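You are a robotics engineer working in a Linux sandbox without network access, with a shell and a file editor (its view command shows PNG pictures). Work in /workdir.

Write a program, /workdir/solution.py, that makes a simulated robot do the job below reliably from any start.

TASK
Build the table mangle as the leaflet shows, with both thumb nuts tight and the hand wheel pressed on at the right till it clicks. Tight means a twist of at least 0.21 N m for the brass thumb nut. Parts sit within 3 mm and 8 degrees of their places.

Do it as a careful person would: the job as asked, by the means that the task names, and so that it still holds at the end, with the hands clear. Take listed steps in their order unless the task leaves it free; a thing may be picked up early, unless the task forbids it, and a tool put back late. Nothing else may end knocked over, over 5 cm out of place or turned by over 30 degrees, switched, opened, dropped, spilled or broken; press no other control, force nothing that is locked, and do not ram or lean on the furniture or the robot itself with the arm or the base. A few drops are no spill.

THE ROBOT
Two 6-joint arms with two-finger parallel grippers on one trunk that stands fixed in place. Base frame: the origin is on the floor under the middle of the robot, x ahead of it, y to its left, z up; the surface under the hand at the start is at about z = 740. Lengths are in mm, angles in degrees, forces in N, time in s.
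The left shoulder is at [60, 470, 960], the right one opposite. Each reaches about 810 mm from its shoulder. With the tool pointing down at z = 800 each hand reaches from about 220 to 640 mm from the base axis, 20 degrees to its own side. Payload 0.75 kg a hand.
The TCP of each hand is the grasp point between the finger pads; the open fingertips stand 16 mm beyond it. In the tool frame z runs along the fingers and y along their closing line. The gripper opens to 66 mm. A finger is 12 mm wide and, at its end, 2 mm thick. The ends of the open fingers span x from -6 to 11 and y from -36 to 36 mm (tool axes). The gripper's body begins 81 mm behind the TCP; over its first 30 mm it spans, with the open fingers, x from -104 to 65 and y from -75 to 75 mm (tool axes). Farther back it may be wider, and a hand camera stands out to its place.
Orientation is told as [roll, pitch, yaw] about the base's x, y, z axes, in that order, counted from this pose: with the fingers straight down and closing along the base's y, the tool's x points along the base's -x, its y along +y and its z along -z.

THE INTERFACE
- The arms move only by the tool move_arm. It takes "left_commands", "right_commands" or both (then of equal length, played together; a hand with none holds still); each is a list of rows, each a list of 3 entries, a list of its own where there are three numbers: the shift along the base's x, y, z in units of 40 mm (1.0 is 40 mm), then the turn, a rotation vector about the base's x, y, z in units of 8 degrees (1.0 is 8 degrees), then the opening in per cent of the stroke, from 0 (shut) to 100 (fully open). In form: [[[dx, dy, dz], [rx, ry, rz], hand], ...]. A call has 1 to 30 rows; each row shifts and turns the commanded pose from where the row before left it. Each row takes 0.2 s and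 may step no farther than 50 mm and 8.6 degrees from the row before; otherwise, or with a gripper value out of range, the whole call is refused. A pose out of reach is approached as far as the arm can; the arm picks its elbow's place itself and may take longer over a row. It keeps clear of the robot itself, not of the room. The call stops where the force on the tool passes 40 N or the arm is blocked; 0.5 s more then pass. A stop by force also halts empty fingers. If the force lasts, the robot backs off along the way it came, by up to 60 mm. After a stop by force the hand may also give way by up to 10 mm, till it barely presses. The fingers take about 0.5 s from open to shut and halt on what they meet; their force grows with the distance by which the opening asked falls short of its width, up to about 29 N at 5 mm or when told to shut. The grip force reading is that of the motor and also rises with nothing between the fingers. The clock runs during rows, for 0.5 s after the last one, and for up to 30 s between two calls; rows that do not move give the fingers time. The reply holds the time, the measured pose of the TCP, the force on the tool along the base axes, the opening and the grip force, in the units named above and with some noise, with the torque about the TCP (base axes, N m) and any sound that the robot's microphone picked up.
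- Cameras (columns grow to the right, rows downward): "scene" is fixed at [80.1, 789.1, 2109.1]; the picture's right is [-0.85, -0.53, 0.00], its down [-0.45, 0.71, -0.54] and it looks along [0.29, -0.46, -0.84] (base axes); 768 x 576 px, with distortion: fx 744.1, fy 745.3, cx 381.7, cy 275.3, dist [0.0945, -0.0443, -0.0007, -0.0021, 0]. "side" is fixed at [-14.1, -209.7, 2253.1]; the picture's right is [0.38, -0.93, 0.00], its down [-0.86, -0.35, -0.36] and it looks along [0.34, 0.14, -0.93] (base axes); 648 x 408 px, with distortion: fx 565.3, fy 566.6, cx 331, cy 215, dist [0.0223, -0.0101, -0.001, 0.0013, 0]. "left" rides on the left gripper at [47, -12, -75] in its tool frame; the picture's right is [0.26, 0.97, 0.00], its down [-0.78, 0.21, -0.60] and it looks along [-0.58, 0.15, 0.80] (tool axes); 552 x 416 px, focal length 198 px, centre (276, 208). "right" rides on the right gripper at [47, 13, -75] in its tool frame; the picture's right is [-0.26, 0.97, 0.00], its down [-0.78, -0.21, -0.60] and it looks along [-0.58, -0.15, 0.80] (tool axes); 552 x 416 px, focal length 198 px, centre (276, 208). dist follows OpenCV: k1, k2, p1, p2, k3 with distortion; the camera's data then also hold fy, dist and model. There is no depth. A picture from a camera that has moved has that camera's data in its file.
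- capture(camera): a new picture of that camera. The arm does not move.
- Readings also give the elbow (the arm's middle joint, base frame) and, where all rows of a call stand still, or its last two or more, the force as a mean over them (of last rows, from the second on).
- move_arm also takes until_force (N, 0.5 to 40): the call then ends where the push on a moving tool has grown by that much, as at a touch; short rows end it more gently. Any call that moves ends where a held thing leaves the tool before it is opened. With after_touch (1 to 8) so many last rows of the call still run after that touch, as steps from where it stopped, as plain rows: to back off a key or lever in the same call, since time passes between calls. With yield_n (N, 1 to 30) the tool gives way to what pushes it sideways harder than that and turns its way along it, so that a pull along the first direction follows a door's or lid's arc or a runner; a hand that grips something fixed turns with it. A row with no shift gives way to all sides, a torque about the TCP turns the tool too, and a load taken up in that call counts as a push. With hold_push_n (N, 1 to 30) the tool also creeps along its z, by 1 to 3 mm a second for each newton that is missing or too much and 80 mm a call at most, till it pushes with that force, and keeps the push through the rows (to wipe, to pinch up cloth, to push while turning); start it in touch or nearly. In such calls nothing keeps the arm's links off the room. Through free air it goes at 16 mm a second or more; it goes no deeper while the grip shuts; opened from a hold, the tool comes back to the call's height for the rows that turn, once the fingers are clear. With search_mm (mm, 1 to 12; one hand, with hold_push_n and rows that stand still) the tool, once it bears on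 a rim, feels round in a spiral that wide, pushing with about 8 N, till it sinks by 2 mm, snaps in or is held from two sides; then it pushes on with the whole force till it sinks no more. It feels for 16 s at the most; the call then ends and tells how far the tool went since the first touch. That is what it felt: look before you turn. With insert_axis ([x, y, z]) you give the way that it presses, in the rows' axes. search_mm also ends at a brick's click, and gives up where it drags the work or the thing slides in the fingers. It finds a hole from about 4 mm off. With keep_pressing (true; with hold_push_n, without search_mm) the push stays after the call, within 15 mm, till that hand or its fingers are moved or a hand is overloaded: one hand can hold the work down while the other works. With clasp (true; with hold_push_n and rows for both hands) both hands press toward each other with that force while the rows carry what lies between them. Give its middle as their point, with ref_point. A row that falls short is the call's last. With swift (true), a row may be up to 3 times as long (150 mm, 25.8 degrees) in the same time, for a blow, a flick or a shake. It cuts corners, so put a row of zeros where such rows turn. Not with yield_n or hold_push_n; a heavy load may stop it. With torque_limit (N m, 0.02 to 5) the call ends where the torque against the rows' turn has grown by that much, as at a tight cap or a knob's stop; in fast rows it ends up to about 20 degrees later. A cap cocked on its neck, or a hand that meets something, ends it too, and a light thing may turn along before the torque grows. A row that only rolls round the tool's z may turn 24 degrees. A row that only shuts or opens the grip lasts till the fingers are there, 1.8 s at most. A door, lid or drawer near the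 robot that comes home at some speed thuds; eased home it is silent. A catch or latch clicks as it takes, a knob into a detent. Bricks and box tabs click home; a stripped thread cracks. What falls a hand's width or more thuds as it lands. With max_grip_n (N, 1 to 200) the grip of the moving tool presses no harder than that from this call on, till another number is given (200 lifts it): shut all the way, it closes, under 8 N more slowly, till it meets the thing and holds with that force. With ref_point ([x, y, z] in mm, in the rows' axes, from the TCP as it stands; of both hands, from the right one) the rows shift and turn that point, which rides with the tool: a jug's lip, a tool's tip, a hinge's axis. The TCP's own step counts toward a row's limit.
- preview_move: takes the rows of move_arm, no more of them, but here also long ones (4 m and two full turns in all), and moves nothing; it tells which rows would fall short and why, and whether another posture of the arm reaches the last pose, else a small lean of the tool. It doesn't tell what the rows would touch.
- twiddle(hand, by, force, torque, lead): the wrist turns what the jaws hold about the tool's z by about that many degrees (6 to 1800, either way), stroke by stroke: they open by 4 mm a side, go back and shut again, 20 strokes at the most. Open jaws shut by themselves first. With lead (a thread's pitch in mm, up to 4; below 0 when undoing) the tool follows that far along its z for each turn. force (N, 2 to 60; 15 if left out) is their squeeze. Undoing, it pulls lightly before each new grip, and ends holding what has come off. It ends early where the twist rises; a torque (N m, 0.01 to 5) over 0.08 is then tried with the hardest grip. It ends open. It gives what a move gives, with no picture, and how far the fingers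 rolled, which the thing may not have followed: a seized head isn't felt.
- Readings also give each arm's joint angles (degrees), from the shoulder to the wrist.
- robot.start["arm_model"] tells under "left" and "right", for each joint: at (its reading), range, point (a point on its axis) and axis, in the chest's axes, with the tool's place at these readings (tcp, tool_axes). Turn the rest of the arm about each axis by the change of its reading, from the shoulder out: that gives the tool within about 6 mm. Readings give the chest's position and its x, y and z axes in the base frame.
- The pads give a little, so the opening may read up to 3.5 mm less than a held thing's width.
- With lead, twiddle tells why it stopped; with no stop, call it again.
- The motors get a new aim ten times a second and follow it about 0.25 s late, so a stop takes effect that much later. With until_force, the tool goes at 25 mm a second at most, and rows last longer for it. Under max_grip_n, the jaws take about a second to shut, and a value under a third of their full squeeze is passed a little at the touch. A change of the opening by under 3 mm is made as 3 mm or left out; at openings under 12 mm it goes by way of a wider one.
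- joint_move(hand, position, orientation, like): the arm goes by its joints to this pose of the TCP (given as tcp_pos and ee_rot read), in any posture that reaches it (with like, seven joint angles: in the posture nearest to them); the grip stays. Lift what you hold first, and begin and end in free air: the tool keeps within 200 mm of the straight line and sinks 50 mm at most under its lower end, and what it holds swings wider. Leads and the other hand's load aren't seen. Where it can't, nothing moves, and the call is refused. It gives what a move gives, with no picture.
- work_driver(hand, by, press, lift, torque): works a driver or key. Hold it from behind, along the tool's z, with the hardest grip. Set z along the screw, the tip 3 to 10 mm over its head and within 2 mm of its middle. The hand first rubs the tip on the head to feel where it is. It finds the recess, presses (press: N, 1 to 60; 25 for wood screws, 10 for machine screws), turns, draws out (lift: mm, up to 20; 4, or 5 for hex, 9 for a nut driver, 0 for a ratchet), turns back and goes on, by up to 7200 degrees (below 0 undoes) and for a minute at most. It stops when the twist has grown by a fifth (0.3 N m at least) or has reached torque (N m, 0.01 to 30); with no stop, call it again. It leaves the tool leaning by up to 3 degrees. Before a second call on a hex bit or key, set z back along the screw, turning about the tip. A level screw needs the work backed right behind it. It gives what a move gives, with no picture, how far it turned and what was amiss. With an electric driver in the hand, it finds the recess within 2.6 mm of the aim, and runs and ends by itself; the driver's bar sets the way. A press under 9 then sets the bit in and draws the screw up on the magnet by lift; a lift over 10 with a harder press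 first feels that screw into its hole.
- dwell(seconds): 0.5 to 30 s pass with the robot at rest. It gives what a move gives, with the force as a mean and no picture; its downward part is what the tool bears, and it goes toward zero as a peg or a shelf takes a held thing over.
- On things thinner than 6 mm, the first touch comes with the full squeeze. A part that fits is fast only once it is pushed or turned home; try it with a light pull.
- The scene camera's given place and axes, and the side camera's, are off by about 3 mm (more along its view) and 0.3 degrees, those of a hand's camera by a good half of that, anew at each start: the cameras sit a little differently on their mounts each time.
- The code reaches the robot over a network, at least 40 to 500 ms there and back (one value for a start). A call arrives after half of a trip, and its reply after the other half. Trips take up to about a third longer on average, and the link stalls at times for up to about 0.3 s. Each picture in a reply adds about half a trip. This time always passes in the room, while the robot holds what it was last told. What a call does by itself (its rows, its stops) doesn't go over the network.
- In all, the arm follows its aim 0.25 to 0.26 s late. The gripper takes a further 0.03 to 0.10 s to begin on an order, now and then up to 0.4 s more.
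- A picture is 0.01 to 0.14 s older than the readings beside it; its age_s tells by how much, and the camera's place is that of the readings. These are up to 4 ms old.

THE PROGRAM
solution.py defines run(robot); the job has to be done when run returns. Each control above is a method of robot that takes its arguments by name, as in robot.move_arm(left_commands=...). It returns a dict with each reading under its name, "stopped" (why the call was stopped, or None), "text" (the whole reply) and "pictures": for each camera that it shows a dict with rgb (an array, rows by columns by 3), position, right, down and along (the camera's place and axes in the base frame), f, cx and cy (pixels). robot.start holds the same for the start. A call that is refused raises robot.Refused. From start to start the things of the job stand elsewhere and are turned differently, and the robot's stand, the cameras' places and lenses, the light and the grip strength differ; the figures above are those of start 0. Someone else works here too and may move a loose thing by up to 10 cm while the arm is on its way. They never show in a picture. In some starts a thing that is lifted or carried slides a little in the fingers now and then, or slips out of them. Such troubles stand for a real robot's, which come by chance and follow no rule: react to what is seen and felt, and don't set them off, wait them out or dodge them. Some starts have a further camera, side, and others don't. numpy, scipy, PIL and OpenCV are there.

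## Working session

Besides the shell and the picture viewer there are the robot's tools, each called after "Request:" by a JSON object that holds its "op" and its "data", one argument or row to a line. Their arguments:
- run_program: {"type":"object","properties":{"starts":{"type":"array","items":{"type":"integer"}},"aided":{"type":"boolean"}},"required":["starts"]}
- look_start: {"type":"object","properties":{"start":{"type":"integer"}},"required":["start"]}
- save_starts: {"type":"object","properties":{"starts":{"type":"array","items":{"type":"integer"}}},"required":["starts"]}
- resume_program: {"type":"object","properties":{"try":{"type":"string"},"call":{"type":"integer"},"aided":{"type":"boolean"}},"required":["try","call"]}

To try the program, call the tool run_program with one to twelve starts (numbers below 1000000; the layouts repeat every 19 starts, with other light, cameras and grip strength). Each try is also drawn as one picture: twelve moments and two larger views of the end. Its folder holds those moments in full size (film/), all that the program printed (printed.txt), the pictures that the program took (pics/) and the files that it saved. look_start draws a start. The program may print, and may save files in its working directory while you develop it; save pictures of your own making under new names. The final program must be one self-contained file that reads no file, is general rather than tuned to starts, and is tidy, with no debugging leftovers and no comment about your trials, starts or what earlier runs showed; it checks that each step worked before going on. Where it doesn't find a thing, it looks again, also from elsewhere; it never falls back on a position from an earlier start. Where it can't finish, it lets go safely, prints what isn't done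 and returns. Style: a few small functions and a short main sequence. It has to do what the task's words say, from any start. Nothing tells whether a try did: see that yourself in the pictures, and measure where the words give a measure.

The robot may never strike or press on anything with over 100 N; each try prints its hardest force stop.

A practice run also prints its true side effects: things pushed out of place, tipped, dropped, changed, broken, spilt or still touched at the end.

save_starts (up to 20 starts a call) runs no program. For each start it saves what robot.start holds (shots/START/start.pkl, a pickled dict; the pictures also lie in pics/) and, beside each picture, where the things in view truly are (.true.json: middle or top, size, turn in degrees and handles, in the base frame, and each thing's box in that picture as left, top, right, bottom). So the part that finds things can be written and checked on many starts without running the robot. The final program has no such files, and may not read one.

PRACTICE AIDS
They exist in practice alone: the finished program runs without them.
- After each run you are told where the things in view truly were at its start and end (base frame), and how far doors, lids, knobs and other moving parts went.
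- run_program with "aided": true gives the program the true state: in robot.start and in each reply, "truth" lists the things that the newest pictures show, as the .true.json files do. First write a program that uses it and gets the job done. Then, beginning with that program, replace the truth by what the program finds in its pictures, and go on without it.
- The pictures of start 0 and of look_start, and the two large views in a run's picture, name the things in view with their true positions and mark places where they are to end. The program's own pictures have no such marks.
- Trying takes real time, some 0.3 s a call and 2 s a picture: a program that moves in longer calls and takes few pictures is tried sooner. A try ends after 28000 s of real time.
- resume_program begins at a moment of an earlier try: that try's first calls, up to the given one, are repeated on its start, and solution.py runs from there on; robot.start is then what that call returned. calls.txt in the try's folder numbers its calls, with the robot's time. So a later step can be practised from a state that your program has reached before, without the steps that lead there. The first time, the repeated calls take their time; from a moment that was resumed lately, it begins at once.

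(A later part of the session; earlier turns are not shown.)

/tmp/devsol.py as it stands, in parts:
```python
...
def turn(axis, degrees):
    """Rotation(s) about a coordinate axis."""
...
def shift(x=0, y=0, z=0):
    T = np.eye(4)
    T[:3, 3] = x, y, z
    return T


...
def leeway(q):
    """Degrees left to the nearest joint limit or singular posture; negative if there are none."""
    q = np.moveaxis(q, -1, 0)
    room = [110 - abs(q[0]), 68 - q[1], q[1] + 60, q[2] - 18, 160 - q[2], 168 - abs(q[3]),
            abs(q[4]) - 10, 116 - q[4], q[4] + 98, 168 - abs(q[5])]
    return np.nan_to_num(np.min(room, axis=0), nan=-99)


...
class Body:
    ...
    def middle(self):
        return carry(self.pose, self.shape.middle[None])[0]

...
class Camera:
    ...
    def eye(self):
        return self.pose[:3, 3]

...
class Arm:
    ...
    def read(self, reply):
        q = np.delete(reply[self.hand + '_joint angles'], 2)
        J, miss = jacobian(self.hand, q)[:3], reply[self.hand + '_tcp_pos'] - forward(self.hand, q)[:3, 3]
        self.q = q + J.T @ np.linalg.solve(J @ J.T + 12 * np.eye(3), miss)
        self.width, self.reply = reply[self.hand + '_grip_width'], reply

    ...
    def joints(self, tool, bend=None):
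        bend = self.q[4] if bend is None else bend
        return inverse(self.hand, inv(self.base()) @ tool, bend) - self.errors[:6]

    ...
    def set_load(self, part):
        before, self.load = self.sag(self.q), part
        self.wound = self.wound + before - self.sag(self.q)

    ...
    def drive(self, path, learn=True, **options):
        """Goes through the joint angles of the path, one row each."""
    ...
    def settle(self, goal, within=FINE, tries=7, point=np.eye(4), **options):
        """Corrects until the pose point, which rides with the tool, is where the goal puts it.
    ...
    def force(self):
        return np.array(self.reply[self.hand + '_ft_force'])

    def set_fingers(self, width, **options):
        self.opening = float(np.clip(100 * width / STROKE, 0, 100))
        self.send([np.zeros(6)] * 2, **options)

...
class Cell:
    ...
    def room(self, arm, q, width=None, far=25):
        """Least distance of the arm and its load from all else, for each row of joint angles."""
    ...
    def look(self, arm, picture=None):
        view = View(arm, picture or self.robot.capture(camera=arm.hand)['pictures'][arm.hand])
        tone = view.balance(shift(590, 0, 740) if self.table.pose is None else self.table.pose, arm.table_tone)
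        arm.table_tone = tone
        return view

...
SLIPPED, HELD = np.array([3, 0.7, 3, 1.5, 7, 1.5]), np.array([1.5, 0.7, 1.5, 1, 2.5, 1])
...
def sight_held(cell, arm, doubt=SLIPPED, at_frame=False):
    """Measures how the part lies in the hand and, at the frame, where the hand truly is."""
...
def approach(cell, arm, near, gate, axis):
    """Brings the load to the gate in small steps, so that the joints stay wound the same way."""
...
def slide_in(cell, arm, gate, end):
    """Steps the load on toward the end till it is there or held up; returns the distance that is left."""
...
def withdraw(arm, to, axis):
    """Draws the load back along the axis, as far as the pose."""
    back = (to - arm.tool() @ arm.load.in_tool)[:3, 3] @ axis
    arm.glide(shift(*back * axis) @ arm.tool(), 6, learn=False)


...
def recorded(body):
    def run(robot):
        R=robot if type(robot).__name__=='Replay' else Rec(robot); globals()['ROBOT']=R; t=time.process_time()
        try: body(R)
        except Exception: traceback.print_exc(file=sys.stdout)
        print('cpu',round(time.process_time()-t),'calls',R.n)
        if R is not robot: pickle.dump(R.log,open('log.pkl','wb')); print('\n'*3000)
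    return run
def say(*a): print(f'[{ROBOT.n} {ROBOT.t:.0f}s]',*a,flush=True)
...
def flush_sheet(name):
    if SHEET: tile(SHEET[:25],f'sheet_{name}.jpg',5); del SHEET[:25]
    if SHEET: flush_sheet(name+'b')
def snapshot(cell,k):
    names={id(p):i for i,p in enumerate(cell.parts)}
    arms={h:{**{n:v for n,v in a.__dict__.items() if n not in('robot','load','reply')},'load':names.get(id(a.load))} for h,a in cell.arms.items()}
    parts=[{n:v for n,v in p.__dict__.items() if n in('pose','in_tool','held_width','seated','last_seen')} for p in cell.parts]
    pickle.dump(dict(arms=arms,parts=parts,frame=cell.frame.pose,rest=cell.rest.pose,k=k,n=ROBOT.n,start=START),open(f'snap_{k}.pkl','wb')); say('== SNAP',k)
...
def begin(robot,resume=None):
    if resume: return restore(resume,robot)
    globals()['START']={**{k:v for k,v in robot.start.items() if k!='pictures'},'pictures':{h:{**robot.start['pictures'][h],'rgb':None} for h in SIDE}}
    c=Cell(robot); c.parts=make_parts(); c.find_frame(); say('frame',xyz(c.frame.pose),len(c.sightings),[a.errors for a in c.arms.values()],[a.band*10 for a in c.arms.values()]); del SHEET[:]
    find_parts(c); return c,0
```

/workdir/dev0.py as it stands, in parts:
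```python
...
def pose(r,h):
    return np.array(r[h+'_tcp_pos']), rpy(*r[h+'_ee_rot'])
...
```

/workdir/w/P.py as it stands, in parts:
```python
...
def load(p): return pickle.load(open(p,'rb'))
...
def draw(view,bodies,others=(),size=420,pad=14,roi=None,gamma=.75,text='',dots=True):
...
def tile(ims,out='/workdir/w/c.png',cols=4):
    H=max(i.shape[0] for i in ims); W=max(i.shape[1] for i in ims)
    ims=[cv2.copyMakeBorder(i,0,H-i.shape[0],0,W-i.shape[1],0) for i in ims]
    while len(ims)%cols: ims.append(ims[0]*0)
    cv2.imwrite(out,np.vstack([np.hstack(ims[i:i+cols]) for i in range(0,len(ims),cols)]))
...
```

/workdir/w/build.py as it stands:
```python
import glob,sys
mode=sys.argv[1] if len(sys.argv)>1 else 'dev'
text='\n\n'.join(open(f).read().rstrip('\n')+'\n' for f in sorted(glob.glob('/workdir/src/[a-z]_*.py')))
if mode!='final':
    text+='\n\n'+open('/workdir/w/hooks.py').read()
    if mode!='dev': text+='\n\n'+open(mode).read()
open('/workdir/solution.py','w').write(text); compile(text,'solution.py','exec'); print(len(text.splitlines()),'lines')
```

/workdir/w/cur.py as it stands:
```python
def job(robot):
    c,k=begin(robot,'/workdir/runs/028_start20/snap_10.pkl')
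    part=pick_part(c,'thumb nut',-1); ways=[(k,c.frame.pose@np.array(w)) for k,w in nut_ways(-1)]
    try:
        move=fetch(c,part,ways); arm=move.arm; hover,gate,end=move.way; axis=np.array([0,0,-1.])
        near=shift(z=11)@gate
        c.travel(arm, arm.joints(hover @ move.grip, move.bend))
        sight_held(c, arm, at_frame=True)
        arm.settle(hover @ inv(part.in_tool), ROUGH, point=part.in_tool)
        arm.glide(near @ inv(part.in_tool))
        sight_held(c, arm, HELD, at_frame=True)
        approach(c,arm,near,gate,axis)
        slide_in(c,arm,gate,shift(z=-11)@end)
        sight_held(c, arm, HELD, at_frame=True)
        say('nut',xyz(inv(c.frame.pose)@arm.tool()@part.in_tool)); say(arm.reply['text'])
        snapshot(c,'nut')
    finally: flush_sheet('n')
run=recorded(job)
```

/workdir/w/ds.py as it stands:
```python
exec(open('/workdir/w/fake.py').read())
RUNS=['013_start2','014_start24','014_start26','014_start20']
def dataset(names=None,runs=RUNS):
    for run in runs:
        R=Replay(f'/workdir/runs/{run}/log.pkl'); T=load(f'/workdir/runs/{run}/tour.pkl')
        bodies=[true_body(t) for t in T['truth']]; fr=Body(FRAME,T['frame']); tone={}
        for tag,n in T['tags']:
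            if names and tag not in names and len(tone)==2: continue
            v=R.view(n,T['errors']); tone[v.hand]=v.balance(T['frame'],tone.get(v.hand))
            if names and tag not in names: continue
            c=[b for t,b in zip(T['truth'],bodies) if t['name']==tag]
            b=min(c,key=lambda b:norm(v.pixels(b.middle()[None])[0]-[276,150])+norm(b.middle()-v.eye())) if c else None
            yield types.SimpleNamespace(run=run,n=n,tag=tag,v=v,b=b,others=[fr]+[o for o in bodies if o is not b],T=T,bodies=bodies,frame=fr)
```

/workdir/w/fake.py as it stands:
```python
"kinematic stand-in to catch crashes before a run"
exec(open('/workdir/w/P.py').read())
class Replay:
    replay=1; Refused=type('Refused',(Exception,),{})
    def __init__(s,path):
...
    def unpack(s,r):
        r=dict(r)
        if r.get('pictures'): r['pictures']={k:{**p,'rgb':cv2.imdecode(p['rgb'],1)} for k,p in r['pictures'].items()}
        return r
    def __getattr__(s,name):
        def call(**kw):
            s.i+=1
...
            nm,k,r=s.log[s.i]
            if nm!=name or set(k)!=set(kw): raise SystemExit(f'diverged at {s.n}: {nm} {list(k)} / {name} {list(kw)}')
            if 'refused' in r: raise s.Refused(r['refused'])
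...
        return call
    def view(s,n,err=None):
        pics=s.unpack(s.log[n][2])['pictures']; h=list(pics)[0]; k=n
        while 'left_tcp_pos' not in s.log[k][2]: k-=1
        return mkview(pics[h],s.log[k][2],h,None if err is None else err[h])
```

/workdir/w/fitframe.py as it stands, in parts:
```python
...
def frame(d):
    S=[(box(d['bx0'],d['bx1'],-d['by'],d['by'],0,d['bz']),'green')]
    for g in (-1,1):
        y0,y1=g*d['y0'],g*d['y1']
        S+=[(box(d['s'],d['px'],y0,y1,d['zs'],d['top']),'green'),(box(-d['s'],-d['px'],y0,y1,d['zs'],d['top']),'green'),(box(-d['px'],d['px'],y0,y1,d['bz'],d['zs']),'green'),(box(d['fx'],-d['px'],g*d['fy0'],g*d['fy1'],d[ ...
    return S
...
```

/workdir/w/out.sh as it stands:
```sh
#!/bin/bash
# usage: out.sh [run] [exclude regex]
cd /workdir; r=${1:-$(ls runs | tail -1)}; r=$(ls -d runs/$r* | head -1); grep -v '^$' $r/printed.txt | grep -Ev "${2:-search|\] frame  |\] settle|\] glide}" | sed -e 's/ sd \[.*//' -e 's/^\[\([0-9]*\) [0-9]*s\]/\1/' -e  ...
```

```bash
cd /workdir; cat > /tmp/t.py <<'EOF'
exec(open('/workdir/w/ds.py').read())
ims=[]
for d in dataset({'brass thumb nut'},['013_start2','014_start20']):
    ims.append(draw(d.v,[d.b],d.others,size=300,pad=8,dots=False,gamma=.9,text=f'{d.run} {d.n} {norm(d.b.middle()-d.v.eye()):.0f}'))
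for n in (1129,1132,1137,1146):
    pass
import glob
for f in sorted(glob.glob('/workdir/runs/029_start20/pics/*_right.png'))[-6:]: print(f)
tile(ims[:12],'/workdir/w/c.png',4)
EOF
python /tmp/t.py; cat w/dims.py
```

```text
/workdir/runs/029_start20/pics/1130_right.png
/workdir/runs/029_start20/pics/1133_right.png
/workdir/runs/029_start20/pics/1137_right.png
/workdir/runs/029_start20/pics/1144_right.png
/workdir/runs/029_start20/pics/1146_right.png
/workdir/runs/029_start20/pics/1155_right.png
exec(open('/workdir/w/ds.py').read())
from scipy.spatial import cKDTree
def fitdims(make,p0,data,sig=2.0,rounds=(4,3,2,2,1.5,1.5),doubt=np.array([5,5,5,.7,.7,2]),first=(12,8,6,4,3),minscore=.3):
    names=list(p0); p=np.array([p0[k] for k in names],float); pz=p.copy()
    mk=lambda p: make(types.SimpleNamespace(**dict(zip(names,p))))
    S=mk(p)
    for d in data:
        d.start=d.b.pose; d.pose=Fit(Body(S,d.start),[d.v],d.others,doubt,shift(*d.b.middle()),first).pose
    for reach in rounds:
        S=mk(p); D=[]
        for k in range(len(p)):
            S2=mk(p+.02*np.eye(len(p))[k]); t=cKDTree(np.c_[S2.points,abs(S2.along)]); dist,i=t.query(np.c_[S.points,abs(S.along)])
            D.append(np.where(dist[:,None]<.1,(S2.points[i]-S.points)/.02,0))
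        D=np.stack(D,-1); tree=cKDTree(S.points); n=len(p); H=np.eye(n)/sig**2; g=-(p-pz)/sig**2; back=[]; sc=[]
        for d in data:
            b=Body(S,d.pose); pts,pix,nor,inner=outline(d.v,b,d.others,reach)
            if len(pts)<20: d.score=0; continue
            off,ok=find_edges(d.v,pix,nor,inner,min(reach,3)); d.score=(ok&(abs(off)<1)).sum()/(len(pts)+10); sc.append(d.score)
            if d.score<minscore: continue
            pts,nor,miss=pts[ok],nor[ok],off[ok]; W=carry(d.pose,pts); L=carry(inv(d.v.pose),W); c=b.middle()
            sl=(np.c_[nor,-(nor*L[:,:2]).sum(1)/L[:,2]]*d.v.focal/L[:,2:])@d.v.pose[:3,:3].T
            Jp=np.c_[sl,np.radians(np.cross(W-c,sl))]; Jd=np.einsum('nk,nkp->np',sl@d.pose[:3,:3],D[tree.query(pts)[1]])
            w=1/(1+(miss/(.3*reach))**2)/(.3*reach)**2/4
            cur=step_between(d.start@shift(*S.middle),d.pose@shift(*S.middle))
            A=Jp.T@(Jp*w[:,None])+np.diag(1/doubt**2); B=Jp.T@(Jd*w[:,None]); a=Jp.T@(miss*w)-cur/doubt**2
            H+=Jd.T@(Jd*w[:,None])-B.T@inv(A)@B; g+=Jd.T@(miss*w)-B.T@inv(A)@a; back.append((d,A,B,a,c))
        dp=np.linalg.solve(H,g); p+=dp
        for d,A,B,a,c in back: d.pose=shift(*c)@pose_of(np.linalg.solve(A,a-B@dp))@shift(*-c)@d.pose
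    print('score',np.round(np.median(sc),2),len(back),' '.join(f'{k}={v:.2f}±{s:.2f}' for k,v,s in zip(names,p,np.sqrt(np.diag(inv(H))))))
    S=mk(p)
    for d in data: d.fit=Body(S,d.pose)
    return S
def cone(r0,r1,y0,y1): return rod(r0,y0,y1,tip=r1)[:,[0,2,1]]
```

View /workdir/w/c.png

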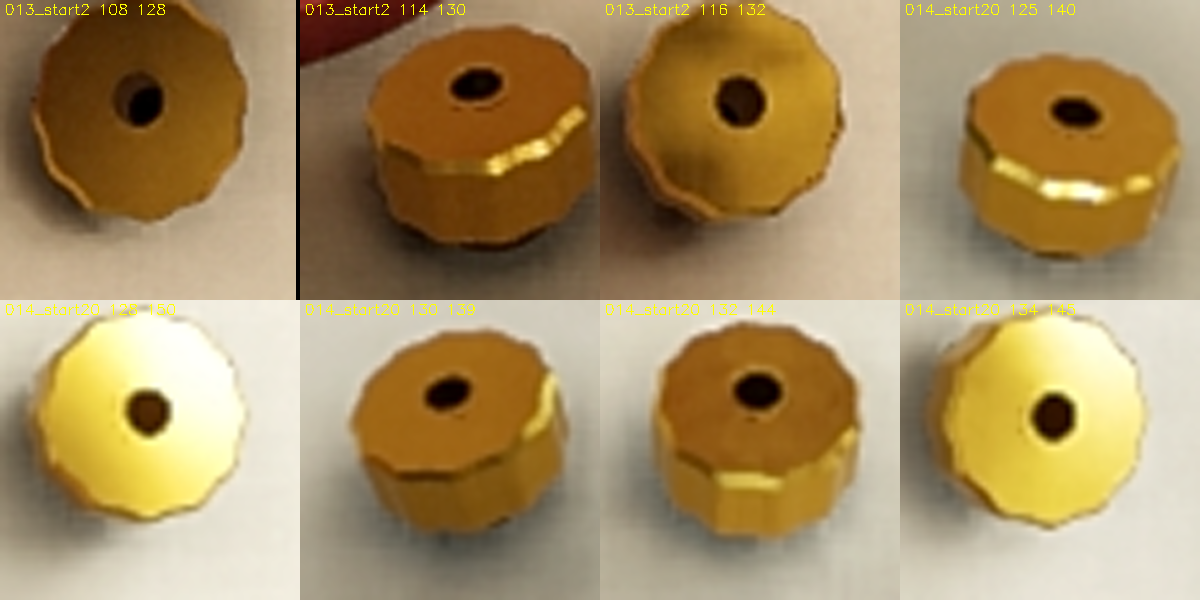

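```bash
cd /workdir; cat w/fake.py | sed -n 1,40p; cat > /tmp/t.py <<'EOF'
exec(open('/workdir/w/dims.py').read())
S=load('/workdir/runs/029_start20/snap_nut.pkl'); R=Replay('/workdir/runs/029_start20/log.pkl')
print([ (i,l[0]) for i,l in enumerate(R.log) if l[0]=='capture'])
EOF
python /tmp/t.py
```

```text
"kinematic stand-in to catch crashes before a run"
exec(open('/workdir/w/P.py').read())
class Replay:
    replay=1; Refused=type('Refused',(Exception,),{})
        s.log=load(path); s.n=0; s.i=0; s.t=0; s.start=s.unpack(s.log[0][2]); s.truth=s.start.get('truth')
    def unpack(s,r):
        r=dict(r)
        if r.get('pictures'): r['pictures']={k:{**p,'rgb':cv2.imdecode(p['rgb'],1)} for k,p in r['pictures'].items()}
        return r
    def __getattr__(s,name):
        def call(**kw):
            s.i+=1
            if s.i>=len(s.log): raise SystemExit('log ended')
            nm,k,r=s.log[s.i]
            if nm!=name or set(k)!=set(kw): raise SystemExit(f'diverged at {s.n}: {nm} {list(k)} / {name} {list(kw)}')
            if 'refused' in r: raise s.Refused(r['refused'])
            s.n+=1; s.t=r.get('t',s.t); return s.unpack(r)
        return call
    def view(s,n,err=None):
        pics=s.unpack(s.log[n][2])['pictures']; h=list(pics)[0]; k=n
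        while 'left_tcp_pos' not in s.log[k][2]: k-=1
        return mkview(pics[h],s.log[k][2],h,None if err is None else err[h])
[(7, 'capture'), (10, 'capture'), (14, 'capture'), (20, 'capture'), (22, 'capture'), (31, 'capture')]
```

```bash
cd /workdir; cat > w/nutlib.py <<'EOF'
def span(c,arm,tool,pivot):
    a=np.arange(-120,121,3.); q=arm.joints(pivot@turn(Z,a)@inv(pivot)@tool); ok=leeway(q)>0
    ok&=c.room(arm,np.nan_to_num(q),far=6)>-99
    i=j=40
    while i>0 and ok[i-1] and abs(q[i-1]-q[i]).max()<25: i-=1
    while j<80 and ok[j+1] and abs(q[j+1]-q[j]).max()<25: j+=1
    return a[i],a[j]
def arc(arm,tool,pivot,a0,a1,z0=0,z1=0,**kw):
    n=int(abs(a1-a0)/5)+1
    arm.drive(list(arm.joints(np.array([pivot@shift(z=z)@turn(Z,a)@inv(pivot)@tool for a,z in zip(np.linspace(a0,a1,n+1)[1:],np.linspace(z0,z1,n+1)[1:])]))),learn=False,**kw)
def tell(c,arm,in_tool,tag):
    r=arm.reply; extra=[l for l in r['text'].split('\n') if not l.startswith(('left','right','t:','chest','stops'))]
    say(tag,xyz(inv(c.frame.pose)@arm.tool()@in_tool),'F',arm.force(),'T',r[arm.hand+'_wrist_torque'],'w',arm.width,extra)
def truth(tag):
    say(tag,[(t['centre'],t['yaw'],t['tilt']) for t in ROBOT.truth or [] if 'nut' in t['name']])
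EOF
cat w/nutlib.py - > w/cur.py <<'EOF'
def job(robot):
    c,k=begin(robot,'/workdir/runs/029_start20/snap_nut.pkl'); arm=c.arms['right']; part=arm.load; arm.reply=robot.start
    try:
        stud=c.frame.pose@shift(19.5,-95,0); axis=np.array([0,0,-1.])
        yaw=xyz(inv(c.frame.pose)@arm.tool()@part.in_tool)[5]
        at=lambda z:stud@shift(z=z)@turn(Z,yaw)
        withdraw(arm,at(204),axis)
        sight_held(c, arm, HELD, at_frame=True); truth('up'); tell(c,arm,part.in_tool,'up')
        approach(c,arm,at(204),at(193),axis)
        slide_in(c,arm,at(193),at(175))
        sight_held(c, arm, HELD, at_frame=True); truth('on'); tell(c,arm,part.in_tool,'on')
        z=xyz(inv(c.frame.pose)@arm.tool()@part.in_tool)[2]
        tool=at(z)@inv(part.in_tool); lo,hi=span(c,arm,tool,stud); say('span',lo,hi)
        snapshot(c,'on')
        for a0,a1 in ((0,hi/2),(hi/2,hi),(hi,0),(0,lo/2),(lo/2,lo)):
            arc(arm,tool,stud,a0,a1,-3,-3); tell(c,arm,part.in_tool,f'arc {a1}')
            sight_held(c, arm, HELD); truth('')
        for dz in (0,3,6):
            arc(arm,tool,stud,lo,lo,dz,dz); tell(c,arm,part.in_tool,f'lift {dz}')
        sight_held(c, arm, HELD); truth('')
    finally: flush_sheet('n')
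run=recorded(job)
EOF
python w/build.py w/cur.py
```

```text
1710 lines
```

Request:
{"op": "resume_program", "data": {
  "try": "029_start20",
  "call": 1089,
  "aided": true
}}

```text
start 20: the program ran to its end; ended at 1129 s after 30 calls; force stops 0; side effects: mangle nut1 is still touched; picture: runs/030_start20/film.png
truly, at the start (base frame, mm): drip pan middle [412.0, -161.0, 752.0], turned -107.0 degrees; wooden bearing middle [413.0, 309.0, 753.0], turned -79.0 degrees; pressure block middle [469.0, 88.0, 754.0], turned -125.0 degrees; rubber buffer middle [412.0, 21.0, 752.0], turned -70.0 degrees; wooden bearing middle [423.0, 239.0, 753.0], turned -70.0 degrees; pressure block middle [463.0, 170.0, 754.0], turned -108.0 degrees; rubber buffer middle [471.0, -40.0, 752.0], turned -72.0 degrees; grey roller middle [694.0, 465.0, 768.0], turned -152.0 degrees; cream roller middle [612.0, 438.0, 768.0], turned 28.0 degrees; top bar middle [491.0, 451.0, 753.0], turned -91.0 degrees; feed board middle [385.0, 477.0, 746.0], turned -81.0 degrees; brass thumb nut middle [562.0, -89.0, 748.0], turned -70.0 degrees; brass thumb nut middle [502.0, -142.0, 748.0], turned -125.0 degrees; hand wheel middle [596.0, -208.0, 757.0], turned -103.0 degrees
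truly, at the end (base frame, mm): drip pan middle [591.0, 147.0, 764.0], turned -90.0 degrees; pressure block middle [590.0, 55.0, 876.0], turned -90.0 degrees; wooden bearing middle [590.0, 55.0, 803.0], turned -90.0 degrees; rubber buffer middle [590.0, 54.0, 893.0], turned -45.0 degrees; grey roller middle [591.0, 136.0, 810.0], turned 0.0 degrees; cream roller middle [589.0, 149.0, 849.0], turned 0.0 degrees; top bar middle [589.0, 151.0, 920.0], turned -90.0 degrees; feed board middle [385.0, 477.0, 746.0], turned -81.0 degrees; brass thumb nut middle [562.0, -89.0, 748.0], turned -70.0 degrees; brass thumb nut middle [609.0, 55.0, 930.0], turned -148.0 degrees; hand wheel middle [596.0, -208.0, 757.0], turned -103.0 degrees; mangle leaflet middle [811.0, -235.0, 873.0], turned -92.0 degrees
```

```bash
cd /workdir; w/out.sh 030 'search|\] settle|\] glide' 190
```

```text
1091 held thumb nut right 0.69 40 [-1.4 -0.4 1.9 0.1 -0.1 -0. ]
1091 frame right 0.42 20 [ 0.3 -0.5 -0.3 0.1 0. -0.1]
1091 up [([562.0, -89.0, 748.0], -70.0, 0), ([615.0, 55.0, 950.0], -98.0, 0)]
1091 up [ 26.8 -94.7 202.1 0.1 0.3 30. ] F [-0.1 -0.3 -1.9] T [0.0, -0.05, 0.03] w 26.6 []
1095 approach [ 0.2 0.5 -0.9 0.1 -0.2 0.1]
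1096 slide 16.9 14.6 [ 0.4 0.6 16.9 0. -0.1 0.2] [-5. -5.2 2.9]
1097 slide 16.9 12.1 [ 0.6 0.8 16.9 0.2 -0.3 -0.2] [-4.3 -4.6 5.2]
1098 slide 7.8 9.6 [ 1.6 -0.2 7.8 -0. -0.1 -0.1] [ 1.4 1.8 -0.5]
1099 slide 6.8 7.1 [ 1.8 -0.4 6.8 0.1 -0.3 -0.3] [6.2 5.9 1.3]
1100 slide 6.7 4.6 [ 1.8 -0.3 6.7 0.1 -0.5 0.1] [1.6 1.9 2.3]
1101 slide 6.6 2.1 [ 2. -0.3 6.6 0.1 -0.5 0.2] [-3.3 -3. 5.5]
1102 slide 6.5 -0.4 [ 2.1 -0.2 6.5 0.1 -0.5 0. ] [-3.6 -3.4 6.7]
1103 slide 6.6 -2.9 [ 2.3 0.2 6.6 0.2 -0.8 0. ] [-7.3 -6.9 7.6]
1104 slide 6.5 -5.4 [ 2.4 0.3 6.5 0.3 -0.8 -0.1] [-9.9 -9. 8.6]
1105 held thumb nut right 0.59 36 [-0.4 0.2 0.3 -0.3 1. 0.3]
1105 frame right 0.50 21 [-0.4 -0. 0.8 -0.2 0.1 -0.1]
1105 on [([562.0, -89.0, 748.0], -70.0, 0), ([610.0, 55.0, 930.0], -102.0, 0)]
1105 on [ 20.9 -94.3 181.3 0.3 0.3 30.2] F [-8.9 -7.8 9. ] T [-0.01, 0.1, -0.02] w 26.3 []
1105 span -15.0 42.0
1105 == SNAP on
1106 arc 21.0 [ 20.5 -94. 181.1 0.1 -0.2 50.8] F [-3.2 -1. 3.1] T [0.04, -0.13, -0.3] w 26.9 []
1107 held thumb nut right 0.56 35 [-0.8 0.7 -0.4 -0.2 0.2 0.1]
1107 [([562.0, -89.0, 748.0], -70.0, 0), ([610.0, 55.0, 930.0], -97.0, 0)]
1108 arc 42.0 [ 19.4 -94. 182.5 0.4 -0.3 71.3] F [-2.4 -0.1 3.5] T [0.04, -0.02, -0.47] w 26.3 []
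1109 held thumb nut right 0.52 32 [ 1.1 -0.5 -0.5 -0. -0.3 0.1]
1109 [([562.0, -89.0, 748.0], -70.0, 0), ([609.0, 55.0, 930.0], -97.0, 0)]
1110 arc 0 [ 19.6 -95. 180.6 0.6 -0.1 30.1] F [ 0.9 -1. 2.7] T [0.16, -0.09, 0.09] w 26.3 []
1111 held thumb nut right 0.71 44 [-1.1 -0.1 0.1 0.1 0.3 -0.2]
1111 [([562.0, -89.0, 748.0], -70.0, 0), ([609.0, 55.0, 930.0], -137.0, 0)]
1112 arc -7.5 [ 20.2 -94.6 181.5 0.4 -0.1 22.8] F [-2. -2.6 2. ] T [0.1, 0.1, 0.04] w 26.3 []
1113 held thumb nut right 0.71 44 [-0.3 -0.1 0.4 0. 0.2 -0.1]
1113 [([562.0, -89.0, 748.0], -70.0, 0), ([609.0, 55.0, 930.0], -144.0, 0)]
1114 arc -15.0 [ 21.9 -92.9 188.5 0.9 -0.4 15.6] F [7.2 4.6 4.4] T [0.11, -0.09, 0.11] w 26.3 []
1115 held thumb nut right 0.41 26 [ 0.6 -0.4 -1. -0.2 -0.3 0.6]
1115 [([562.0, -89.0, 748.0], -70.0, 0), ([609.0, 55.0, 930.0], -151.0, 0)]
1116 lift 0 [ 20. -94.5 182.2 0.9 -0.4 15.2] F [13.2 13.9 0.4] T [0.17, -0.1, 0.12] w 26.3 []
1117 lift 3 [ 18.1 -95.8 179.3 0.4 0.5 15.3] F [ 6.5 7.9 -0.8] T [-0.03, 0.02, -0.02] w 26.3 []
1118 lift 6 [ 18. -95.2 185. 0.9 0.6 15.6] F [ 9.2 7. -6. ] T [0.08, -0.09, 0.12] w 26.3 []
1119 held thumb nut right 0.21 13 [ 0. 0.5 0.4 -0.2 0.2 0.2]
1119 [([562.0, -89.0, 748.0], -70.0, 0), ([609.0, 55.0, 930.0], -148.0, 0)]
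cpu 4 calls 1119
```

View /workdir/runs/030_start20/sheet_n.jpg

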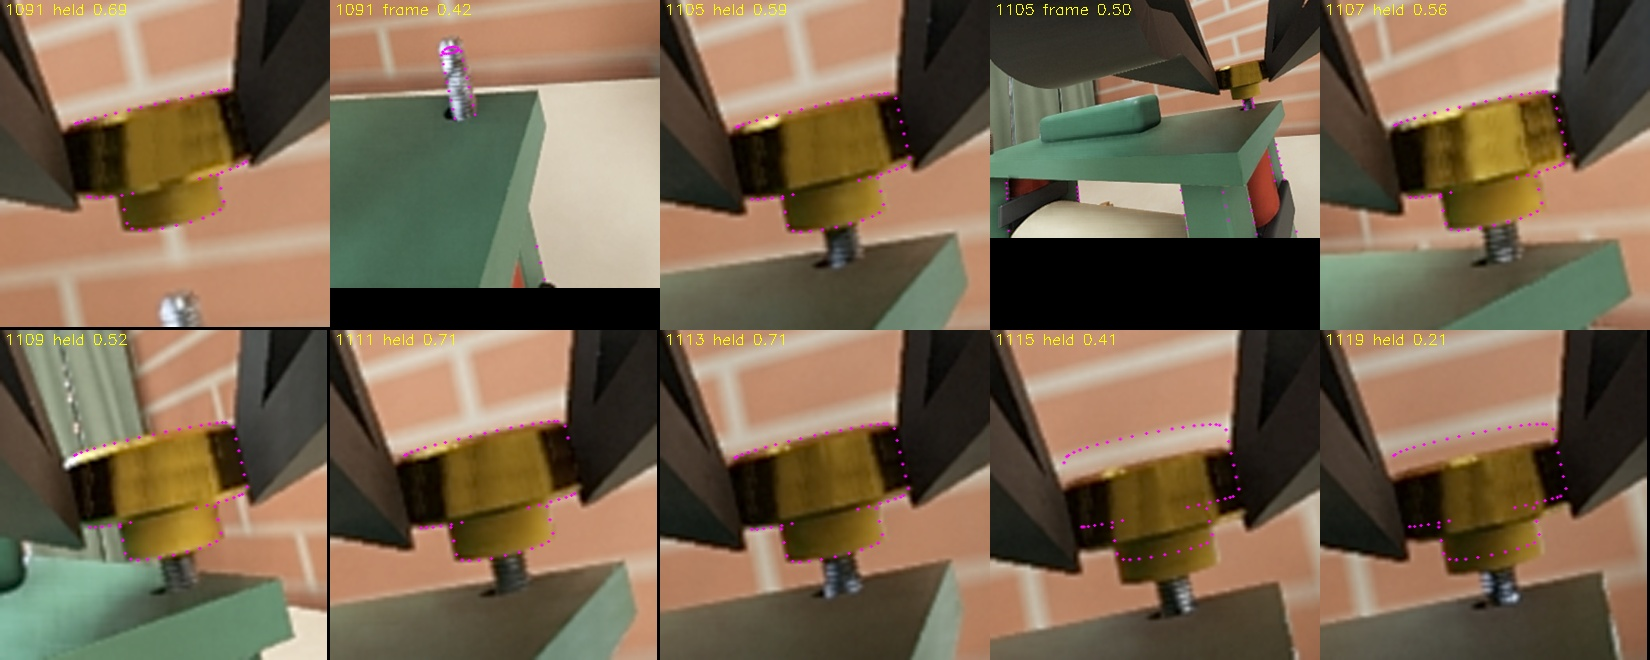

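```bash
cd /workdir; cat w/nutlib.py - > w/cur.py <<'EOF'
def job(robot):
    c,k=begin(robot,'/workdir/runs/030_start20/snap_on.pkl'); arm=c.arms['right']; part=arm.load; arm.reply=robot.start
    try:
        stud=c.frame.pose@shift(19.5,-95,0)
        yaw=xyz(inv(c.frame.pose)@arm.tool()@part.in_tool)[5]; it=part.in_tool
        tool=stud@shift(z=181)@turn(Z,yaw)@inv(it); arm.set_load(None); lo,hi=-8,42; dz=0
        for k in range(60):
            arm.set_fingers(40)
            n=11; arm.drive(list(arm.joints(np.array([stud@shift(z=dz)@turn(Z,a)@inv(stud)@tool for a in np.linspace(lo if k else 0,hi,n+1)[1:]]))))
            p0=xyz(inv(c.frame.pose)@arm.tool()@it)[:3]-[19.5,-95,181+dz]
            if abs(p0[2])>2.5: arm.settle(stud@shift(z=dz)@turn(Z,hi)@inv(stud)@tool,np.array([2,2,2.5,2,2,2]),2)
            p1=xyz(inv(c.frame.pose)@arm.tool()@it)[:3]-[19.5,-95,181+dz]
            t0=arm.reply['right_wrist_torque'][2]
            arm.set_fingers(0); t1=arm.reply['right_wrist_torque'][2]; w=arm.width
            arc(arm,tool,stud,hi,lo,dz,dz)
            p2=xyz(inv(c.frame.pose)@arm.tool()@it)[:3]-[19.5,-95,181+dz]
            r=arm.reply; extra=[l for l in r['text'].split('\n') if not l.startswith(('left','right','t:','chest','stops'))]
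            tr=''
            if k%3==2 or r['right_wrist_torque'][2]>0.2:
                c.look(arm); t=[t for t in ROBOT.truth if 'nut' in t['name'] and t['centre'][2]>900][0]; tr=(t['centre'][2],t['yaw']); dz=t['centre'][2]-930
            say(k,p0,p1[2].round(1),p2,'T',t0,t1,r['right_wrist_torque'][2],'F',arm.force().round(),w,arm.width,extra,tr)
            if r['right_wrist_torque'][2]>0.25: break
        snapshot(c,'tight')
    finally: flush_sheet('n')
run=recorded(job)
EOF
python w/build.py w/cur.py
```

```text
1713 lines
```

Request:
{"op": "resume_program", "data": {
  "try": "030_start20",
  "call": 1105,
  "aided": true
}}

```text
start 20: the program ran to its end; ended at 1504 s after 218 calls; force stops 1, the hardest at 44 N; side effects: mangle bar is still touched; mangle nut1 is still touched; picture: runs/031_start20/film.png
truly, at the start (base frame, mm): drip pan middle [412.0, -161.0, 752.0], turned -107.0 degrees; wooden bearing middle [413.0, 309.0, 753.0], turned -79.0 degrees; pressure block middle [469.0, 88.0, 754.0], turned -125.0 degrees; rubber buffer middle [412.0, 21.0, 752.0], turned -70.0 degrees; wooden bearing middle [423.0, 239.0, 753.0], turned -70.0 degrees; pressure block middle [463.0, 170.0, 754.0], turned -108.0 degrees; rubber buffer middle [471.0, -40.0, 752.0], turned -72.0 degrees; grey roller middle [694.0, 465.0, 768.0], turned -152.0 degrees; cream roller middle [612.0, 438.0, 768.0], turned 28.0 degrees; top bar middle [491.0, 451.0, 753.0], turned -91.0 degrees; feed board middle [385.0, 477.0, 746.0], turned -81.0 degrees; brass thumb nut middle [562.0, -89.0, 748.0], turned -70.0 degrees; brass thumb nut middle [502.0, -142.0, 748.0], turned -125.0 degrees; hand wheel middle [596.0, -208.0, 757.0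], turned -103.0 degrees
truly, at the end (base frame, mm): drip pan middle [591.0, 147.0, 764.0], turned -90.0 degrees; wooden bearing middle [590.0, 245.0, 803.0], turned -90.0 degrees; pressure block middle [590.0, 55.0, 876.0], turned -90.0 degrees; rubber buffer middle [591.0, 245.0, 893.0], turned 19.0 degrees; wooden bearing middle [590.0, 55.0, 803.0], turned -90.0 degrees; pressure block middle [590.0, 246.0, 876.0], turned 90.0 degrees; rubber buffer middle [590.0, 54.0, 893.0], turned -45.0 degrees; grey roller middle [591.0, 136.0, 810.0], turned 0.0 degrees; cream roller middle [589.0, 149.0, 849.0], turned 0.0 degrees; top bar middle [590.0, 150.0, 920.0], turned -90.0 degrees; feed board middle [385.0, 477.0, 746.0], turned -81.0 degrees; brass thumb nut middle [562.0, -89.0, 748.0], turned -70.0 degrees; brass thumb nut middle [610.0, 55.0, 924.0], turned -116.0 degrees; hand wheel middle [596.0, -208.0, 757.0], turned -103.0 degrees; mangle leaflet middle [811.0, -235.0, 873.0], turned -92.0 degrees
```

```bash
cd /workdir; w/out.sh 031 'search|\] settle|\] glide' 190
```

```text
1111 0 [ 0.5 -1.2 -8.2] -8.3 [-1.7 -1. -8.1] T 0.01 0.07 0.12 F [ 0. -2. -3.] 26.3 26.3 [] 
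1115 1 [ 0.8 -1.5 1.2] 1.2 [-2.2 -1.3 -8.5] T 0.0 0.04 0.03 F [-3. -5. -3.] 26.0 26.0 [] 
1122 2 [ 0.7 -0.4 6.7] -8.0 [-2.3 -1.2 -8.9] T 0.0 0.0 0.09 F [-8. -8. -0.] 26.0 25.8 [] (929.0, 112.0)
1127 3 [-2. -0.9 -7.5] 0.6 [0.3 0.1 0.6] T 0.04 0.0 0.08 F [ 0. -2. -0.] 26.6 26.3 [] 
1133 4 [1.7 0.5 6.3] -2.3 [-1. -0.3 -1.9] T -0.07 0.07 0.03 F [-2. -3. -1.] 26.3 26.3 [] 
1138 5 [-1.1 1.2 2.1] 2.1 [-1. -0.7 -4.3] T -0.01 0.04 0.11 F [-0. -1. 1.] 26.3 26.3 [] (929.0, -50.0)
1143 6 [-0.9 -1. -3.9] 0.4 [ 0.5 0.1 -0.4] T 0.05 0.03 0.08 F [-2. -3. 1.] 26.9 26.9 [] 
1147 7 [-1.5 1.2 -1.9] -1.9 [-0.3 -0. -2.8] T -0.03 0.02 0.03 F [-5. -5. 0.] 26.9 26.9 [] 
1152 8 [-0.9 0.9 -1.4] -1.4 [ 0.2 -0.2 -0.5] T -0.02 -0.11 0.08 F [-0. -1. 1.] 26.3 26.3 [] (928.0, 156.0)
1156 9 [-0.6 0.4 2.4] 2.4 [-0.3 -0.4 -3.2] T -0.07 -0.06 0.13 F [ 3. 1. -0.] 26.3 26.3 [] 
1160 10 [-0.1 0.1 2.1] 2.1 [1.3 0.4 2.4] T -0.07 -0.05 0.1 F [2. 0. 1.] 26.9 26.3 [] 
1167 11 [1.7 0.5 5.3] -0.8 [-0.6 -0.5 -3. ] T 0.07 0.02 0.1 F [0. 0. 0.] 26.6 26.3 [] (928.0, -20.0)
1172 12 [0.9 1.1 9.5] -1.4 [ 0.3 0.4 -2.4] T -0.04 0.08 0.06 F [-6. -7. 8.] 26.6 26.3 [] 
1178 13 [-0.6 2.2 -6.5] -2.0 [-0.9 -0.6 -5.3] T 0.03 0.07 0.06 F [ 1. -0. -0.] 26.9 26.6 [] 
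1185 14 [ 0.4 -1.9 -5.2] -5.9 [-1.3 -0.7 -6.2] T 0.04 0.03 0.09 F [ 1. -1. -1.] 26.9 26.6 [] (927.0, -179.0)
1189 15 [-0.4 -0.6 -2.4] -2.4 [-1.1 -0.4 -5.5] T -0.04 -0.1 0.05 F [-4. -6. 1.] 26.3 26.3 [] 
1195 16 [-1.8 0.9 -2.8] -2.7 [0.6 0.2 3.6] T -0.06 0.04 0.05 F [-2. -4. 3.] 26.9 26.6 [] 
1202 17 [ 0.9 -1.9 -5.2] -2.1 [ 0.1 -0.4 -2.4] T -0.03 0.04 0.11 F [3. 0. 1.] 26.9 26.9 [] (927.0, 25.0)
1208 18 [ 2.2 -0.8 5.2] 3.4 [-0.2 -0.1 2.4] T -0.01 0.03 0.05 F [-4. -4. 4.] 26.3 26.3 [] 
1214 19 [-1.7 1.4 -4.9] 6.9 [ 0.6 -0. 5.2] T 0.05 -0.02 0.06 F [-5. -7. 1.] 26.3 26.3 [] 
1219 20 [ 1.4 -0.9 -1.5] -1.5 [1. 0.3 1.2] T -0.02 -0.06 0.06 F [ 1. -3. -0.] 26.9 26.6 [] (927.0, -136.0)
1225 21 [ 0.9 2.2 10.2] -4.9 [-0.9 -0.7 -5.5] T 0.02 0.06 0.08 F [-3. -4. 0.] 26.9 26.9 [] 
1231 22 [-0.4 2.3 5.2] -4.5 [-1.4 -0.9 -4.9] T 0.05 -0.09 0.06 F [-5. -6. 2.] 26.3 26.3 [] 
1238 23 [-0. -0.8 -4.2] 2.3 [0.2 0. 2. ] T 0.04 0.09 0.07 F [-2. -3. 0.] 26.3 26.3 [] (926.0, 69.0)
1244 24 [ 0.8 -0. 4.1] 2.0 [0.1 0.1 1.6] T -0.06 -0.09 0.08 F [-1. -3. 1.] 26.9 26.6 [] 
1248 25 [-1.5 0.3 -2. ] -2.0 [-0.1 -0.2 -1.3] T -0.07 -0.09 0.11 F [-0. -1. 0.] 26.9 26.9 [] 
1253 26 [-0.4 -0.5 1.6] 1.6 [-0.8 -0.5 -3.3] T 0.0 -0.01 0.08 F [ 1. -1. -1.] 26.3 26.3 [] (926.0, -84.0)
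1257 27 [-0.6 0. -1.2] -1.2 [-0. -0.3 -2.9] T -0.04 -0.07 0.11 F [ 2. -0. -0.] 26.6 26.3 [] 
1261 28 [-0.5 0.1 -1.9] -1.9 [ 0.5 -0. -4. ] T 0.0 -0.02 0.12 F [3. 1. 0.] 26.9 26.3 [] 
1268 29 [-0.6 -1.5 -2.9] -4.1 [ 0.3 -0.3 -4.2] T 0.06 -0.06 0.1 F [2. 1. 0.] 26.9 26.3 [] (925.0, 101.0)
1274 30 [1. 0.8 9.2] -3.0 [-1.7 -0.8 -3.3] T 0.0 -0.01 0.03 F [-1. -4. 0.] 26.3 26.3 [] 
1278 31 [-4.4 2.6 -2.3] -2.3 [-1. -0.3 -3.3] T -0.06 0.01 0.04 F [-3. -5. 0.] 26.3 26.3 [] 
1283 32 [-4.8 3.5 -2.3] -2.3 [-0.3 -0.4 -1.1] T -0.02 0.0 0.05 F [ 0. -3. 0.] 26.3 26.3 [] (925.0, -80.0)
1287 33 [-0.6 -0.6 -1.8] -1.8 [-0.6 -0.3 -1.5] T -0.02 -0.01 0.05 F [-4. -6. 1.] 26.9 26.9 [] 
1291 34 [-0.1 -0.2 -1.4] -1.4 [ 0.2 -0. -0.9] T -0.02 -0.08 0.07 F [-0. -2. -0.] 26.9 26.3 [] 
1298 35 [0.5 0.9 5.6] -4.0 [-1.3 -0.8 -3.8] T 0.07 -0.05 0.05 F [-5. -7. 2.] 26.3 26.3 [] (924.0, 129.0)
1304 36 [-1. 1.9 5.2] -2.2 [-1.5 -0.7 -2.6] T -0.03 0.02 0.02 F [-7. -8. 4.] 26.3 26.3 [] 
1308 37 [-2.3 2.9 0.1] 0.1 [-0. -0.1 -2.4] T 0.0 -0.03 0.07 F [ 0. -2. 2.] 26.3 26.3 [] 
1313 38 [ 0.6 -0.7 -0.7] -0.7 [-0.3 -0.3 -2.5] T 0.01 -0.02 0.07 F [-2. -2. 1.] 26.9 26.9 [] (924.0, -42.0)
1317 39 [ 0.8 -1.3 -1.3] -1.3 [-0.1 -0.2 -2.1] T -0.03 -0.08 0.12 F [ 2. 1. -0.] 26.6 26.3 [] 
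Traceback (most recent call last):
 File "solution.py", line 1630, in run
 try: body(R)
 ~~~~^^^
 File "solution.py", line 1703, in job
 arc(arm,tool,stud,hi,lo,dz,dz)
 ~~~^^^^^^^^^^^^^^^^^^^^^^^^^^^
 File "solution.py", line 1683, in arc
 arm.drive(list(arm.joints(np.array([pivot@shift(z=z)@turn(Z,a)@inv(pivot)@tool for a,z in zip(np.linspace(a0,a1,n+1)[1:],np.linspace(z0,z1,n+1)[1:])]))),learn=False,**kw)
 ~~~~~~~~~^^^^^^^^^^^^^^^^^^^^^^^^^^^^^^^^^^^^^^^^^^^^^^^^^^^^^^^^^^^^^^^^^^^^^^^^^^^^^^^^^^^^^^^^^^^^^^^^^^^^^^^^^^^^^^^^^^^^^^^^^^^^^^^^^^^^^^^^^^^^^^^^^^^^^^^^^^^^^^^^^
 File "solution.py", line 687, in drive
 self.send(step_between(poses[:-1], poses[1:]), rises / np.maximum(rate, 0.3), **options)
 ~~~~~~~~~^^^^^^^^^^^^^^^^^^^^^^^^^^^^^^^^^^^^^^^^^^^^^^^^^^^^^^^^^^^^^^^^^^^^^^^^^^^^^^^
 File "solution.py", line 673, in send
 self.take_in(self.robot.move_arm(**{self.hand + '_commands': rows[i:i + 30]}, **options))
 ~~~~~~~~~~~~^^^^^^^^^^^^^^^^^^^^^^^^^^^^^^^^^^^^^^^^^^^^^^^^^^^^^^^^^^^^^^^^^^^^^^^^^^^^^
 File "solution.py", line 664, in take_in
 raise Trouble(f'the {self.hand} arm was stopped: {reply["stopped"]}')
<run_path>.Trouble: the right arm was stopped: stopped in row 12 (right hand): the force on the tool passed its limit at 44 N (the readings are from after the stop); the commanded pose is no
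cpu 5 calls 1323
```

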